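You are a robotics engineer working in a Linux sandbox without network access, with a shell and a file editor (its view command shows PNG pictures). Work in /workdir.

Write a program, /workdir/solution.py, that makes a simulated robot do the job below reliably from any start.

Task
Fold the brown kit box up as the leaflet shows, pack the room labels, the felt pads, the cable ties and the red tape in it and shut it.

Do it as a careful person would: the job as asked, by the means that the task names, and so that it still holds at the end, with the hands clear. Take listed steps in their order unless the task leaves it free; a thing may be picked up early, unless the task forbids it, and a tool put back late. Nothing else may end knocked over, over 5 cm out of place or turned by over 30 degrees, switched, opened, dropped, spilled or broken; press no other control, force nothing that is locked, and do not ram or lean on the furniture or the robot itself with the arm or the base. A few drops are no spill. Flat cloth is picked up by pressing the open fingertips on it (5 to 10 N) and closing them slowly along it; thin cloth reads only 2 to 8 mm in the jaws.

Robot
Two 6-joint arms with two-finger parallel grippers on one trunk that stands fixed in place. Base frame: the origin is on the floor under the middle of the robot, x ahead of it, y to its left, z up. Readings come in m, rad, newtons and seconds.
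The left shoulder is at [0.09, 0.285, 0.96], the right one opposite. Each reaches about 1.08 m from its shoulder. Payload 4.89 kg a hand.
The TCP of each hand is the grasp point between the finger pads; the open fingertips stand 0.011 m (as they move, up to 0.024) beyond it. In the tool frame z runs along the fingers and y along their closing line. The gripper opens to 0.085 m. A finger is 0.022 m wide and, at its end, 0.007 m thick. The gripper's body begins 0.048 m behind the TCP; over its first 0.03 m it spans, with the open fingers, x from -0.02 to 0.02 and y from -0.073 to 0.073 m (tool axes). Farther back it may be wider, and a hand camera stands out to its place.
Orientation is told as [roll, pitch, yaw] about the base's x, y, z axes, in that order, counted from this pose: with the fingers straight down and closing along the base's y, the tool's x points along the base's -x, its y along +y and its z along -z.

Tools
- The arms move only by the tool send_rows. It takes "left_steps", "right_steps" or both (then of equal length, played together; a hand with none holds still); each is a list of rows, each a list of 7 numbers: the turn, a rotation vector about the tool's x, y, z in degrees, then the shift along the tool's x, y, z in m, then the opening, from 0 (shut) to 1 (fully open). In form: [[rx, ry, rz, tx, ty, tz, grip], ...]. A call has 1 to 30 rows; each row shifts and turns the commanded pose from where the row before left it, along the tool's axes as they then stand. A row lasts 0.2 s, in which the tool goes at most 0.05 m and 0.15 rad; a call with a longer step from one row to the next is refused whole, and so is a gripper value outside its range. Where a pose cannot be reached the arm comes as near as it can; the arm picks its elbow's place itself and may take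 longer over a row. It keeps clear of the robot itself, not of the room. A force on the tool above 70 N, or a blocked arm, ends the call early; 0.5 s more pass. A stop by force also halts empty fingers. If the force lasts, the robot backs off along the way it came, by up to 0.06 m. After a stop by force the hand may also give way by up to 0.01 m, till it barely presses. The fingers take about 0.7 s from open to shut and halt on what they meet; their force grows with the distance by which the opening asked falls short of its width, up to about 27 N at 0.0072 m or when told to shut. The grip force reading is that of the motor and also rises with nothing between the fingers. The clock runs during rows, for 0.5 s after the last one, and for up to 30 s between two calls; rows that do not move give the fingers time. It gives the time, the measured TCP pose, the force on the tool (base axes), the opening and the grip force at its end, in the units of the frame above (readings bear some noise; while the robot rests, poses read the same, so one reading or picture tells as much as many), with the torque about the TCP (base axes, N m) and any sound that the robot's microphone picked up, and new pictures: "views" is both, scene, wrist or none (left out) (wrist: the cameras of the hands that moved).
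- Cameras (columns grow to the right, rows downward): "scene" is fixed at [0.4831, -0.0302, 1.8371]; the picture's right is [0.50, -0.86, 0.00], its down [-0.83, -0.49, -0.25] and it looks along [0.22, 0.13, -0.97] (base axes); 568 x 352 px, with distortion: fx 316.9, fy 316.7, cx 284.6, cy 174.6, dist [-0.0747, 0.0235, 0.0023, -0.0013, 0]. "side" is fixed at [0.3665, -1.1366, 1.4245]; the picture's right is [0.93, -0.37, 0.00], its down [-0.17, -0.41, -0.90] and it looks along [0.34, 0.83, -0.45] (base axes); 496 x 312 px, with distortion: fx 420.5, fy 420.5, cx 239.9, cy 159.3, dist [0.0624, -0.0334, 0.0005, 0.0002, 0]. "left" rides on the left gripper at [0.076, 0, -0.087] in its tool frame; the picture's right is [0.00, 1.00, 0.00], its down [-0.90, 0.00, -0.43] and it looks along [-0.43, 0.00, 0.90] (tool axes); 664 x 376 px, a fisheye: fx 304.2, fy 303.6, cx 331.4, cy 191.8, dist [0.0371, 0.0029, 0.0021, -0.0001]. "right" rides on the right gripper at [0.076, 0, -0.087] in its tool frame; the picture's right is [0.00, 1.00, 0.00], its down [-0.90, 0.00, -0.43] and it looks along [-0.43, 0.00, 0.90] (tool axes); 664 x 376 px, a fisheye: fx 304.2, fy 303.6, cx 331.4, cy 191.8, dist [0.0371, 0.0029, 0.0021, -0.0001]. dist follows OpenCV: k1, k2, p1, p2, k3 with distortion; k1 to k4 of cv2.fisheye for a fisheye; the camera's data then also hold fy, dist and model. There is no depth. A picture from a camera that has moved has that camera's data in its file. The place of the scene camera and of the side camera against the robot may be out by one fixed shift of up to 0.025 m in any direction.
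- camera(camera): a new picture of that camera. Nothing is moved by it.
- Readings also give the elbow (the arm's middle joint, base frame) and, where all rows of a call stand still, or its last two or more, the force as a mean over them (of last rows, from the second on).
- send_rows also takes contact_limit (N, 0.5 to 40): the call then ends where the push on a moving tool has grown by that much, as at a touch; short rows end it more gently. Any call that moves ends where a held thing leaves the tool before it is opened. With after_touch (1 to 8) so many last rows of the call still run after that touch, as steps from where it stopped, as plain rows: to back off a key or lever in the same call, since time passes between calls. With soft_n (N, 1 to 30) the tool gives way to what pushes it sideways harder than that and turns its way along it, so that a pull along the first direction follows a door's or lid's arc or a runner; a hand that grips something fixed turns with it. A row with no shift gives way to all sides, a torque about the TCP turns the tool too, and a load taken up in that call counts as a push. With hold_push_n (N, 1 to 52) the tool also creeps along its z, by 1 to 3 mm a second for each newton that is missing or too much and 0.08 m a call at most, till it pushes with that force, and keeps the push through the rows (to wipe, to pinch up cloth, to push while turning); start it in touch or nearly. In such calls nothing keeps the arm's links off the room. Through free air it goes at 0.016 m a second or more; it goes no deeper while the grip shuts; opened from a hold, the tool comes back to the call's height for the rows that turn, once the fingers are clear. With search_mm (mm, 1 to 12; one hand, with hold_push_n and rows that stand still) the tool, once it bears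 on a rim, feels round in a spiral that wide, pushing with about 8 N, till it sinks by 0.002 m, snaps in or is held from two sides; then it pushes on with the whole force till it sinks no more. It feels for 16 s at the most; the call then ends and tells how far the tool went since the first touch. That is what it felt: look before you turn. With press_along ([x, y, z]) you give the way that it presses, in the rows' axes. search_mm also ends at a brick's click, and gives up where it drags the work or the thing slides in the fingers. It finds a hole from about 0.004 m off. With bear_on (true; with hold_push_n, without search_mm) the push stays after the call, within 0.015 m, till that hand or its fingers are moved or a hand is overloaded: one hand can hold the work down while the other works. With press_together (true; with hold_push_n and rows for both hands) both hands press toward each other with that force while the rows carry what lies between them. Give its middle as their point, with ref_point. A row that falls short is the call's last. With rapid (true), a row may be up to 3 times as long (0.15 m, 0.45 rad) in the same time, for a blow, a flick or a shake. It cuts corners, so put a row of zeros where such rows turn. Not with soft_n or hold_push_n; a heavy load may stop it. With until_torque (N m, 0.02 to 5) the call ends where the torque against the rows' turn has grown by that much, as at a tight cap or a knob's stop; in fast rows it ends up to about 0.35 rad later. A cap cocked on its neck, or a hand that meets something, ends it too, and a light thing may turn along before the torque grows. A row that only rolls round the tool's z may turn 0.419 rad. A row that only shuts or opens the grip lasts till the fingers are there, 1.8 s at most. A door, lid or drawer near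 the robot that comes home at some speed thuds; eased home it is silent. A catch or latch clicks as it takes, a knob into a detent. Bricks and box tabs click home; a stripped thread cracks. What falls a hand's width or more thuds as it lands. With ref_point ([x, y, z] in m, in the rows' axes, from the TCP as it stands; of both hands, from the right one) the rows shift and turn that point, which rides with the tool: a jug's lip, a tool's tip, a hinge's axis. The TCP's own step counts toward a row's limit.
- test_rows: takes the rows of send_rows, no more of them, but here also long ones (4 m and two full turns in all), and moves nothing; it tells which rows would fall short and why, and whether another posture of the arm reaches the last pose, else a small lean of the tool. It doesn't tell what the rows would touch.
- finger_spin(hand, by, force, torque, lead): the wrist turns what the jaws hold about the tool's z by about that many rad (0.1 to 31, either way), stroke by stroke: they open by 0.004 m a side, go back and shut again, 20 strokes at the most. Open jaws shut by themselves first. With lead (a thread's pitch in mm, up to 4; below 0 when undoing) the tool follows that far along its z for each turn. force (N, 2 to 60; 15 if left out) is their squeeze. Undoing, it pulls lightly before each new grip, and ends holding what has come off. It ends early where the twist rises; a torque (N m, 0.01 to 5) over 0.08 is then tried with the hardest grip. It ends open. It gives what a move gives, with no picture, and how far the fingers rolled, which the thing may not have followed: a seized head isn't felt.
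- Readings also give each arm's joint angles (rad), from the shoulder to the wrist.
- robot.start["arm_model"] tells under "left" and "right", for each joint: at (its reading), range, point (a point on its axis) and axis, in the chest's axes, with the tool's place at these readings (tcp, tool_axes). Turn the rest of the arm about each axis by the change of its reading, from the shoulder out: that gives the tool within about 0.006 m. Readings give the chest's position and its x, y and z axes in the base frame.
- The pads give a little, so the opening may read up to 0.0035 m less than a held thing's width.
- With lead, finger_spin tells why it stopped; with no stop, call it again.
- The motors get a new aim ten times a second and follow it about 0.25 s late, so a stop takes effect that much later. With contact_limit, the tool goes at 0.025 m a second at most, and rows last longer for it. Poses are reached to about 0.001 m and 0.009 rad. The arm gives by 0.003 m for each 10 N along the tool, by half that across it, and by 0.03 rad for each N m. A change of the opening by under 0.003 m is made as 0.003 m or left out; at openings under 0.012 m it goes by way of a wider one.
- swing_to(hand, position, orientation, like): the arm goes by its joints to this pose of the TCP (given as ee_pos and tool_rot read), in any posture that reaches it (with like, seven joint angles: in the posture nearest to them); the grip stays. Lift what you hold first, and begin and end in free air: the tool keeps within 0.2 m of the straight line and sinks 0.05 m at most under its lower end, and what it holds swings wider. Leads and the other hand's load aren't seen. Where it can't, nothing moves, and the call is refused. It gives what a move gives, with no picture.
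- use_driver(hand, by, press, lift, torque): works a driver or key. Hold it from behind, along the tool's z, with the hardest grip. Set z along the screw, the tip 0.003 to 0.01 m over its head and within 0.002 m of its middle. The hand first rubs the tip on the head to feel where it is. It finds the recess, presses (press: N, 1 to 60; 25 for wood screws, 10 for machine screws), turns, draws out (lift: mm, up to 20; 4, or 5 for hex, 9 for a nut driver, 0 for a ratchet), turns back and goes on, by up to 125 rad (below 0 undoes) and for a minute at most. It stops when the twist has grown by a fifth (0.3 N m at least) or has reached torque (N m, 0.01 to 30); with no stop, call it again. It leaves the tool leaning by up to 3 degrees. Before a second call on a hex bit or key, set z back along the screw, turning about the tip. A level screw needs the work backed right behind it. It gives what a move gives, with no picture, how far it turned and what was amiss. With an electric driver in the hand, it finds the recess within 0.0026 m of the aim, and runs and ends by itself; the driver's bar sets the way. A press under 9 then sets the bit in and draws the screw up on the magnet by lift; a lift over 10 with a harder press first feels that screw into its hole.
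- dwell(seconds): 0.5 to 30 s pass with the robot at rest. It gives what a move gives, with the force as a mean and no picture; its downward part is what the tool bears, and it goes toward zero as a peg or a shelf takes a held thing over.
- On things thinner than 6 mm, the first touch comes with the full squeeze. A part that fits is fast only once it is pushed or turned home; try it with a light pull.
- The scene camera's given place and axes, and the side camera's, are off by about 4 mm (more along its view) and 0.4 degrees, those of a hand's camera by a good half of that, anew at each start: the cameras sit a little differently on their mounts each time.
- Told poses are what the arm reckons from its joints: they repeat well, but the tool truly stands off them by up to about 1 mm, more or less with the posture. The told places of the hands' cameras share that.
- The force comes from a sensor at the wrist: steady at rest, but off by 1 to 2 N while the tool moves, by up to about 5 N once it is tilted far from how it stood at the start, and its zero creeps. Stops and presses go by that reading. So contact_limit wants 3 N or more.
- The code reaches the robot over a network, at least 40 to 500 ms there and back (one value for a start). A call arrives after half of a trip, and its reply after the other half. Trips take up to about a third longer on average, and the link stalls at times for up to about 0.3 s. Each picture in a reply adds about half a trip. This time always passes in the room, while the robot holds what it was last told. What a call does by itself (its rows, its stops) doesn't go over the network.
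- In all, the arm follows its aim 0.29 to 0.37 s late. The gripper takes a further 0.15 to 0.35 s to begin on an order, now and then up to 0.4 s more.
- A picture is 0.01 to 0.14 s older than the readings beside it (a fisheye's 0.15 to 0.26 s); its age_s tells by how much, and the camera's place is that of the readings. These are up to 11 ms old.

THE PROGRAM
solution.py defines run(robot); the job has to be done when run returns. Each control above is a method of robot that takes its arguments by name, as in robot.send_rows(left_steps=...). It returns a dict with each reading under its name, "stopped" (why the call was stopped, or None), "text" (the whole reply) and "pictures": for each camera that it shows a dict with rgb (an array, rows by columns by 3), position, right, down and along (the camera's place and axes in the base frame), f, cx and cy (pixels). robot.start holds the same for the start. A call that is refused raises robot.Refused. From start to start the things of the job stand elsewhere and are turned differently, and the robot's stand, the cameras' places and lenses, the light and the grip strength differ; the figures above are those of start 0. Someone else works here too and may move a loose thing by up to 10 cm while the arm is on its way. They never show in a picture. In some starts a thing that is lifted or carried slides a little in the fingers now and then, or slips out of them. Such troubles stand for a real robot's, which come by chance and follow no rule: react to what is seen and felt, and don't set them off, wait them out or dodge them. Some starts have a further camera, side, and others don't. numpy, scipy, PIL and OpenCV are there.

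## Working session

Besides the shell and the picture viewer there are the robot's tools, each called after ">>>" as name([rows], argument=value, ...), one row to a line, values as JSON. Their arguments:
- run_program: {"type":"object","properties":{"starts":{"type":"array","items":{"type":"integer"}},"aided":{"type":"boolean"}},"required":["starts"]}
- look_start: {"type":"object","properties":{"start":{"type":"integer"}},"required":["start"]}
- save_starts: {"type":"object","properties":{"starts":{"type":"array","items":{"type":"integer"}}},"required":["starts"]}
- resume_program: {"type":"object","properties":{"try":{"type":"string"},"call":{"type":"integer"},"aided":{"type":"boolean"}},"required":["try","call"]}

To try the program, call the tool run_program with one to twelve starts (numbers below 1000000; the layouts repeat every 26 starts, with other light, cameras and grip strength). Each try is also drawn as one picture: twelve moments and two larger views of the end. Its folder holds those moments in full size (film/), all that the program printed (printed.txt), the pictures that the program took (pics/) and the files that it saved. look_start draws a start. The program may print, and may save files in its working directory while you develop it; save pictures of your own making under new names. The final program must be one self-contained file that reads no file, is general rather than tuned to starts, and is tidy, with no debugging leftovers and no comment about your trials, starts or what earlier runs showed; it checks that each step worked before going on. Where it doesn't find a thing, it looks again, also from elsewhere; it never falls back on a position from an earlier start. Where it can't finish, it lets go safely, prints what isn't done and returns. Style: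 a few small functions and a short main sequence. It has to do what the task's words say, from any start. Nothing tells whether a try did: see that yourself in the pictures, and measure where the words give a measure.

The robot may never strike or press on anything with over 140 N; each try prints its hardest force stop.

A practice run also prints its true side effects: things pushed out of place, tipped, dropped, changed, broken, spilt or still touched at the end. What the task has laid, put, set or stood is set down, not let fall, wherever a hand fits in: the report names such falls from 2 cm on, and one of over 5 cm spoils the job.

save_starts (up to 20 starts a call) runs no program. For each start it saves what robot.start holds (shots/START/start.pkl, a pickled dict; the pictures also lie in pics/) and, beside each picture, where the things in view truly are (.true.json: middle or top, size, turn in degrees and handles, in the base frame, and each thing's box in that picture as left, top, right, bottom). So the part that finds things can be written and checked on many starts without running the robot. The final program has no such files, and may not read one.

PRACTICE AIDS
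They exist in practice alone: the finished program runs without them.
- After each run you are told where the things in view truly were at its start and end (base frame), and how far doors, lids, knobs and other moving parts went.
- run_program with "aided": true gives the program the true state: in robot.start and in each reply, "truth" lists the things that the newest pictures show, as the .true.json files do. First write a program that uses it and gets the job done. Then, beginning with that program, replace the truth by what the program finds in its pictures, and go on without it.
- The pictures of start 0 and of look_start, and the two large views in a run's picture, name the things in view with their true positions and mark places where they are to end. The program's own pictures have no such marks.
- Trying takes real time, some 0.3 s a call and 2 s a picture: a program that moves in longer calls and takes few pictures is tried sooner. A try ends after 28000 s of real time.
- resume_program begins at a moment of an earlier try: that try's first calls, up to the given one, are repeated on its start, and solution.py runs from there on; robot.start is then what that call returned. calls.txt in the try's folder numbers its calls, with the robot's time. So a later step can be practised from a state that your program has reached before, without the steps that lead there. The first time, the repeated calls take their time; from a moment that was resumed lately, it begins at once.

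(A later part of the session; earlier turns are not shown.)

```bash
cd /workdir; cut -c1-150 runs/038_start14/log.txt | sed 's/\[0.7[0-9]*, -0.0[0-9]*, 0.74[0-9]\]//' | head -75; echo; cut -c1-170 runs/026_start14/log.txt | sed 's/\[0.7[0-9]*, -0.0[0-9]*, 0.74[0-9]\]//; s/[LR]BE=[0-9]* //g' | tail -22; cut -c1-190 runs/030_start14/log.txt | sed 's/\[0.7[0-9]*, -0.0[0-9]*, 0.74[0-9]\]//'
```

```text
fw t302 e [0 0 0] F [-0.4, 0.1, -0.8] w9.5   178.0 0  
edge t311 e [ 1 -4  2] F [0.4, -10.3, 6.2] w85.8   178.0 0  
lift t313 e [ 0 -3  0] F [0.9, -7.3, 0.7] w85.8   178.0 0 LID=2 
arc t316 e [ 1 -4  3] F [-0.3, -9.3, 6.2] w85.8   178.0 0 LF=51 
pinch t319 e [ 2 -7 24] F [-9.4, -18.2, 49.6] w0.0   178.0 0 LF=70 
!! stopped in row 4 (right hand): the held thing left the tool; the comma 
carry t322 e [-1  0  0] F [0.8, 0.0, 0.4] w0.0   178.0 0 LF=40 
carry t325 e [-1  0  0] F [1.2, -0.7, -0.2] w0.0   178.0 0 LF=40 
carry t327 e [-1  0  0] F [0.9, -0.3, -0.1] w0.0   178.0 0 LF=40 
up t327 e [-1  0  0] F [0.9, -0.3, -0.1] w0.0   178.0 0 LF=40 
down t331 e [0 0 0] F [1.3, -0.3, 0.2] w0.0   178.0 0 LF=40 
out t334 e [-1  0 -1] F [-0.8, 0.2, -1.1] w28.3   178.0 0 LF=40 
tipped? t334 e [-1  0 -1] F [-0.8, 0.2, -1.1] w28.3   178.0 0 LF=40 
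hold t345 e [ 3 -1 22] F [-0.7, 0.1, 34.9] w0.0   178.0 0 LF=40 
let go t349 e [0 1 0] F [1.3, 0.4, 0.5] w51.4   178.0 0 LF=35 
edge t355 e [5 0 2] F [14.0, -0.2, 0.6] w85.8   178.0 0 LF=35 
lift t356 e [ 3 -1  0] F [10.8, -0.5, -1.3] w85.8   178.0 0 LF=35 LLW=13 
60 t359 e [3 0 3] F [8.9, -1.2, 4.3] w85.8   178.0 0 LF=35 LLW=59 
over t374 e [0 0 2] F [1.6, 0.8, 2.8] w35.3   178.0 0 LF=35 LLW=152 
free t376 e [-1  1  0] F [0.5, 0.3, -0.1] w35.3   178.0 0 LF=35 LLW=91 
edge t381 e [-3  0  1] F [-10.4, -0.9, 3.8] w86.4   178.0 0 LF=35 LLW=91 
lift t383 e [-2  0 -2] F [-5.1, -0.4, -3.2] w85.1   178.0 0 RLW=14 LF=35 LLW=91 
60 t385 e [-2  0  1] F [-6.1, -1.3, 3.3] w85.8   178.0 0 RLW=60 LF=35 LLW=91 
over t400 e [0 0 2] F [0.9, 0.9, 3.7] w35.3   178.0 0 RLW=151 LF=35 LLW=91 
free t403 e [0 1 1] F [0.9, 0.3, -0.3] w35.3   178.0 0 RLW=90 LF=35 LLW=91 
over t413 e [1 0 1] F [1.3, -3.1, -0.9] w73.1   178.0 0 RLW=90 LF=101 LLW=91 
free t415 e [0 1 1] F [1.1, 0.4, -0.5] w60.5   178.0 0 RLW=90 LF=52 LLW=91 
lid free t417 e [0 0 0] F [0.3, -0.5, -1.0] w0.0   178.0 0 RLW=90 LF=51 LLW=91 
fw t424 e [0 0 0] F [-2.1, -0.8, 2.0] w9.5   178.0 0 RLW=90 LF=51 LLW=91 
under t430 e [0 0 1] F [0.7, -0.1, -0.4] w0.0   178.0 0 LID=2 RLW=90 LF=52 LLW=91 
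wedge t433 e [0 1 1] F [0.3, -0.3, -0.7] w0.0   178.0 1 LID=13 RLW=90 LF=51 LLW=91 
dwell t444 e [-1  1  0] F [0.9, -0.3, -0.4] w0.0   178.0 0 BW=90 LID=37 RLW=90 LF=51 LLW=91 
back t448 e [0 1 2] F [0.9, 1.1, 0.1] w0.0   178.0 0 BW=43 LID=18 RLW=90 LF=51 LLW=91 
out t450 e [ 1  0 -1] F [-1.2, -1.4, 1.6] w28.3   178.0 0 BW=42 LID=18 RLW=90 LF=51 LLW=91 
grip felt pads t457 e [ 1 -1  0] F [-0.3, -0.1, 0.2] w44.1   178.0 0 BW=42 LID=18 RLW=90 LF=51 LLW=91 
put t463 e [1 0 0] F [0.0, 0.3, -0.7] w44.1   178.0 0 BW=42 LID=18 RLW=90 LF=51 LLW=91 
free t465 e [ 0  0 -1] F [-0.2, 0.1, -0.4] w53.9   178.0 0 BW=42 LID=18 RLW=90 LF=51 LLW=91 
felt pads [-43.  28.  13.] 178.0
grip red tape t471 e [ 1 -1  0] F [-0.8, 0.6, -0.1] w53.9   178.0 0 BW=42 LID=18 RLW=90 LF=51 LLW=91 
put t476 e [1 0 1] F [-0.4, 0.1, -0.4] w53.9   178.0 0 BW=42 LID=18 RLW=90 LF=51 LLW=91 
free t478 e [1 0 0] F [-0.3, 0.1, -0.5] w62.6   178.0 0 BW=42 LID=18 RLW=90 LF=51 LLW=91 
red tape [-36. -32.  12.] -92.0
grip room labels t484 e [ 1 -1  0] F [-0.3, 0.2, -0.4] w45.1   178.0 0 BW=42 LID=18 RLW=90 LF=51 LLW=91 
put t490 e [0 0 0] F [-0.2, 0.4, 0.2] w45.1   178.0 0 BW=42 LID=18 RLW=90 LF=51 LLW=91 
free t492 e [0 0 0] F [-0.5, 0.3, 0.0] w53.9   178.0 0 BW=42 LID=18 RLW=90 LF=51 LLW=91 
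room labels [41. 29. 12.] -2.0
grip cable ties t498 e [1 0 0] F [-0.5, 0.6, 0.2] w29.7   178.0 0 BW=42 LID=18 RLW=90 LF=51 LLW=91 
put t504 e [1 0 0] F [-0.3, 0.3, -0.1] w29.7   178.0 0 BW=42 LID=18 RLW=90 LF=51 LLW=91 
free t506 e [0 0 0] F [-0.4, 0.4, -0.7] w39.2   178.0 0 BW=42 LID=18 RLW=90 LF=51 LLW=91 
cable ties [ 41. -28.  12.] -2.0
fw t511 e [1 0 0] F [-1.9, -1.1, 1.6] w9.5   178.0 0 BW=42 LID=17 RLW=90 LF=51 LLW=91 
behind t515 e [0 0 0] F [0.7, 0.4, -0.6] w85.1   178.0 0 BW=42 LID=17 RLW=90 LF=51 LLW=91 
straddle t519 e [0 0 0] F [1.7, -1.5, 2.7] w85.8   178.0 0 BW=90 LID=61 RLW=111 LF=51 LLW=91 
out t522 e [ 1  0 -1] F [-1.3, -0.7, 1.6] w28.3   178.0 0 BW=90 LID=62 RLW=90 LF=51 LLW=91 
left off t522 e [-1  0  0] F [1.3, -1.1, 0.1] w85.1   178.0 0 BW=90 LID=61 RLW=90 LF=51 LLW=91 
over flap t526 e [ 1 -1  0] F [-0.2, 0.5, -0.9] w0.0   178.0 0 BW=90 LID=61 RLW=90 LF=51 LLW=91 
tuck 28 55 t528 e [0 0 0] F [-0.2, 0.5, 0.2] w0.0   178.0 0 BW=90 LID=62 RLW=90 LF=54 LLW=91 
tuck 27 70 t530 e [1 0 0] F [0.5, 0.2, -0.2] w0.0   178.0 0 BW=86 LID=69 RLW=90 LF=59 LLW=91 
tuck 27 85 t531 e [1 1 0] F [-0.9, 2.2, 0.8] w0.0   178.0 0 BW=86 LID=69 RLW=90 LF=72 LLW=91 
tuck 27 98 t532 e [1 1 1] F [0.6, 3.2, 1.2] w0.0   178.0 0 BW=85 LID=69 RLW=90 LF=85 LLW=91 
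tuck 25 106 t534 e [1 1 1] F [0.4, 3.8, 0.9] w0.0   178.0 0 BW=85 LID=71 RLW=90 LF=95 LLW=91 
tuck 20 106 t535 e [1 1 0] F [-0.2, 3.1, 0.3] w0.0   178.0 0 BW=86 LID=75 RLW=90 LF=95 LLW=91 
tuck 16 106 t537 e [1 1 0] F [0.4, 3.0, 0.4] w0.0   178.0 0 BW=86 LID=78 RLW=90 LF=95 LLW=91 
tuck 13 106 t538 e [1 1 0] F [-0.8, 3.0, 0.2] w0.0   178.0 0 BW=87 LID=81 RLW=90 LF=94 LLW=91 
follow t540 e [ 0  0 -1] F [0.9, -3.3, -1.3] w85.1   178.0 0 BW=87 LID=81 RLW=90 LF=95 LLW=91 
off t543 e [ 0  1 -1] F [0.1, 0.3, -1.0] w0.0   178.0 0 BW=87 LID=81 RLW=90 LF=93 LLW=91 
press 85 t545 e [0 1 0] F [0.1, 0.3, 0.8] w0.0   178.0 0 BW=87 LID=83 RLW=90 LF=93 LLW=91 
press 75 t546 e [0 1 0] F [0.3, 0.2, -0.5] w0.0   178.0 0 BW=87 LID=87 RLW=90 LF=91 LLW=91 
press 65 t548 e [1 1 0] F [0.2, 0.4, 0.5] w0.0   178.0 0 BW=88 LID=90 RLW=90 LF=89 LLW=91 
press 60 t549 e [0 1 0] F [-0.2, 0.4, -0.2] w0.0   178.0 0 BW=88 LID=92 RLW=90 LF=88 LLW=91 
press 57 t550 e [1 1 0] F [0.1, 0.2, 0.6] w0.0   178.0 0 BW=88 LID=93 RLW=90 LF=87 LLW=91 
press 54 t552 e [0 0 0] F [-0.3, -0.1, 0.4] w0.0   178.0 0 BW=88 LID=94 RLW=90 LF=86 LLW=91 
left free t554 e [1 1 0] F [-0.3, 0.5, -1.0] w0.0   178.0 0 BW=88 LID=94 RLW=90 LF=86 LLW=91 
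right free t557 e [0 2 0] F [1.2, 0.6, -0.4] w85.1   178.0 0 BW=88 LID=94 RLW=90 LF=86 LLW=91 
end t578 e [0 2 0] F [0.8, 0.7, -0.5] w85.1   178.0 0 BW=88 LID=94 RLW=90 LF=86 LLW=91 

lift t208 e [0 4 0] F [0.2, 11.3, -0.6] w85.8   180.0 0 FW=2 WT=4 RFE=88 LFE=88 IW=4 RS=80 LS=80 
arc t211 e [0 3 4] F [0.1, 9.4, 7.7] w85.8   180.0 0 WT=16 RFE=88 LFE=88 IW=45 RS=80 LS=80 
arc t213 e [0 1 3] F [-0.5, 3.8, 4.1] w85.8   180.0 0 WT=15 RFE=88 LFE=88 IW=70 RS=80 LS=80 
free t214 e [ 0  0 -1] F [-0.6, 0.3, -1.0] w85.1   180.0 0 WT=4 RFE=88 LFE=88 IW=34 RS=80 LS=80 
pinch t219 e [ 0 -1  0] F [0.0, -2.6, -0.7] w2.8   180.0 0 FW=5 WT=14 RFE=88 LFE=88 IW=70 RS=80 LS=80 
carry t222 e [-1 -1 -2] F [1.5, -4.1, -6.4] w2.8   -180.0 0 FW=33 WT=9 RFE=88 LFE=88 IW=52 RS=80 LS=80 BW=1 
carry t224 e [-1  0  0] F [-1.1, -0.5, -7.2] w2.8   -180.0 2 FW=59 WT=5 RFE=88 LFE=88 IW=34 RS=80 LS=80 BW=2 
carry t226 e [0 1 0] F [-3.5, 3.6, -6.4] w2.8   -180.0 2 FW=88 WT=1 RFE=89 LFE=89 IW=15 RS=80 LS=80 BW=2 
free t230 e [0 1 0] F [-0.7, 0.1, -1.0] w50.4   -180.0 0 FW=42 WT=5 RFE=88 LFE=88 IW=36 RS=80 LS=80 
(-125, 82) t235 e [0 1 0] F [0.2, 0.3, -1.3] w45.5   -180.0 0 FW=54 WT=5 RFE=88 LFE=88 IW=39 RS=80 LS=80 
(-95, 85) t237 e [0 1 1] F [1.0, 0.6, -0.6] w45.5   -180.0 0 FW=71 WT=6 RFE=88 LFE=88 IW=44 RS=80 LS=80 
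(-70, 80) t239 e [0 1 1] F [1.3, 1.0, 0.0] w45.5   -180.0 0 FW=85 WT=8 RFE=89 LFE=88 IW=49 RS=80 LS=80 
(-49, 68) t241 e [0 1 2] F [-0.6, 1.8, 1.7] w45.8   -180.0 0 FW=93 WT=13 RFE=106 LFE=105 IW=63 RS=80 LS=80 
(-46.7, 58, 20, 44) t242 e [0 1 3] F [0.6, 0.9, 4.1] w44.1   -180.0 0 FW=93 WT=16 RFE=106 LFE=105 IW=76 RS=80 LS=80 
(-50.4, 41.3, 5, 38) t244 e [ 0 -2 16] F [-5.0, -4.0, 28.1] w41.3   -180.0 0 FW=92 WT=10 RFE=104 LFE=104 IW=86 RS=80 LS=80 
(-55, 34, 0, 33) t246 e [ 0 -4 19] F [-8.1, -5.7, 33.2] w42.0   -180.0 0 FW=92 WT=7 RFE=102 LFE=102 IW=94 RS=82 LS=82 
(-62, 28.7, 0, 26.5) t248 e [ 0 -4 25] F [-12.6, -1.2, 45.5] w32.9   -180.0 0 FW=92 WT=7 RFE=101 LFE=100 IW=98 RS=83 LS=83 
!! stopped in row 3 (left hand): the held thing left the tool; the comman 
(-70, 25, 0, 18) t251 e [ 0 -1  4] F [-1.1, -0.8, 7.4] w19.9   -180.0 0 FW=90 WT=32 RFE=90 LFE=90 IW=125 RS=87 LS=87 
(-78, 23.5, 0, 10) t252 e [ 0 -1  3] F [-0.1, -1.2, 4.4] w14.7   180.0 0 FW=90 WT=43 RFE=90 LFE=90 IW=124 RS=87 LS=87 
(-83, 23.5, 0, 0) t255 e [0 1 1] F [0.6, 3.6, 2.1] w9.1   -180.0 0 FW=90 WT=57 RFE=90 LFE=90 IW=122 RS=88 LS=88 
free t257 e [1 0 0] F [-0.6, -0.3, -0.6] w30.1   -180.0 0 FW=52 WT=28 RFE=88 LFE=88 IW=72 RS=84 LS=82 
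start t255 e [0 0 0] F [0.6, 3.6, 2.1] w9.1   180.0 0 WT=58 IW=122 FW=90 RFE=90 RBE=86 LBE=85 RS=88 LS=88 
loose t258 e [ 0 -1  1] F [-0.7, -2.5, 0.6] w14.7   -180.0 0 WT=50 IW=119 FW=90 RFE=90 RS=88 LS=88 
lean t261 e [0 0 3] F [-3.4, 1.6, 10.6] w12.9   178.0 0 WT=55 IW=120 FW=90 RFE=90 RS=88 LS=88 
snug t263 e [0 0 3] F [-2.6, 2.4, 9.6] w11.2   178.0 0 WT=56 IW=121 FW=90 RFE=90 RS=88 LS=88 
down 10 t265 e [0 0 9] F [-3.4, 2.8, 21.2] w10.9   178.0 0 WT=58 IW=120 FW=90 RFE=90 RS=88 LS=88 
!! stopped in row 4 (left hand): the held thing left the tool; the comman 
!! stopped in row 1 (left hand): the held thing left the tool; the comman 
down 8 t271 e [ 0 -1  9] F [-2.4, -1.0, 21.9] w10.9   178.0 0 WT=81 IW=99 FW=90 RFE=90 RS=89 LS=89 ['heard: click, click']
!! stopped in row 4 (left hand): the held thing left the tool; the comman 
down 5 t274 e [ 1 -1 11] F [-1.7, -1.2, 27.3] w10.5   178.0 0 WT=83 IW=97 FW=90 RFE=90 RS=89 LS=89 
down 2 t275 e [ 1 -1 13] F [-1.6, 1.2, 30.9] w10.9   178.0 0 WT=84 IW=97 FW=90 RFE=90 RS=89 LS=89 
down 0 t277 e [ 1 -1 15] F [-2.9, -0.4, 36.7] w10.9   178.0 0 WT=85 IW=96 FW=90 RFE=90 RS=89 LS=89 
down -2 t278 e [ 1 -1 18] F [-2.7, -0.2, 40.6] w10.9   178.0 0 WT=86 IW=94 FW=90 RFE=90 RS=89 LS=89 
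down -5 t280 e [ 0 -1 20] F [-2.4, -0.1, 45.5] w10.9   178.0 0 WT=88 IW=92 FW=90 RFE=90 RS=89 LS=89 
down -8 t281 e [ 0 -1 22] F [-2.2, 0.2, 49.3] w10.9   178.0 0 WT=90 IW=91 FW=90 RFE=90 RS=89 LS=89 
down -10 t283 e [ 0 -1 24] F [-2.0, 0.5, 53.4] w10.9   178.0 0 WT=90 IW=90 FW=90 RFE=90 RS=89 LS=89 
down -12 t284 e [ 0 -1 27] F [-1.8, 1.0, 59.2] w10.9   178.0 0 WT=91 IW=90 FW=90 RFE=90 RS=89 LS=89 
dwell t293 e [ 0 -1 26] F [-1.8, 0.7, 58.8] w10.9   178.0 0 WT=92 IW=88 FW=90 RFE=90 RS=90 LS=90 
open t296 e [0 0 0] F [-1.3, -1.1, 1.5] w30.1   178.0 0 WT=90 IW=89 FW=90 RFE=90 RS=90 LS=90 
free t299 e [-1  0  1] F [-1.2, -0.3, -1.2] w30.1   178.0 0 WT=90 IW=89 FW=90 RFE=90 RS=90 LS=90 
```

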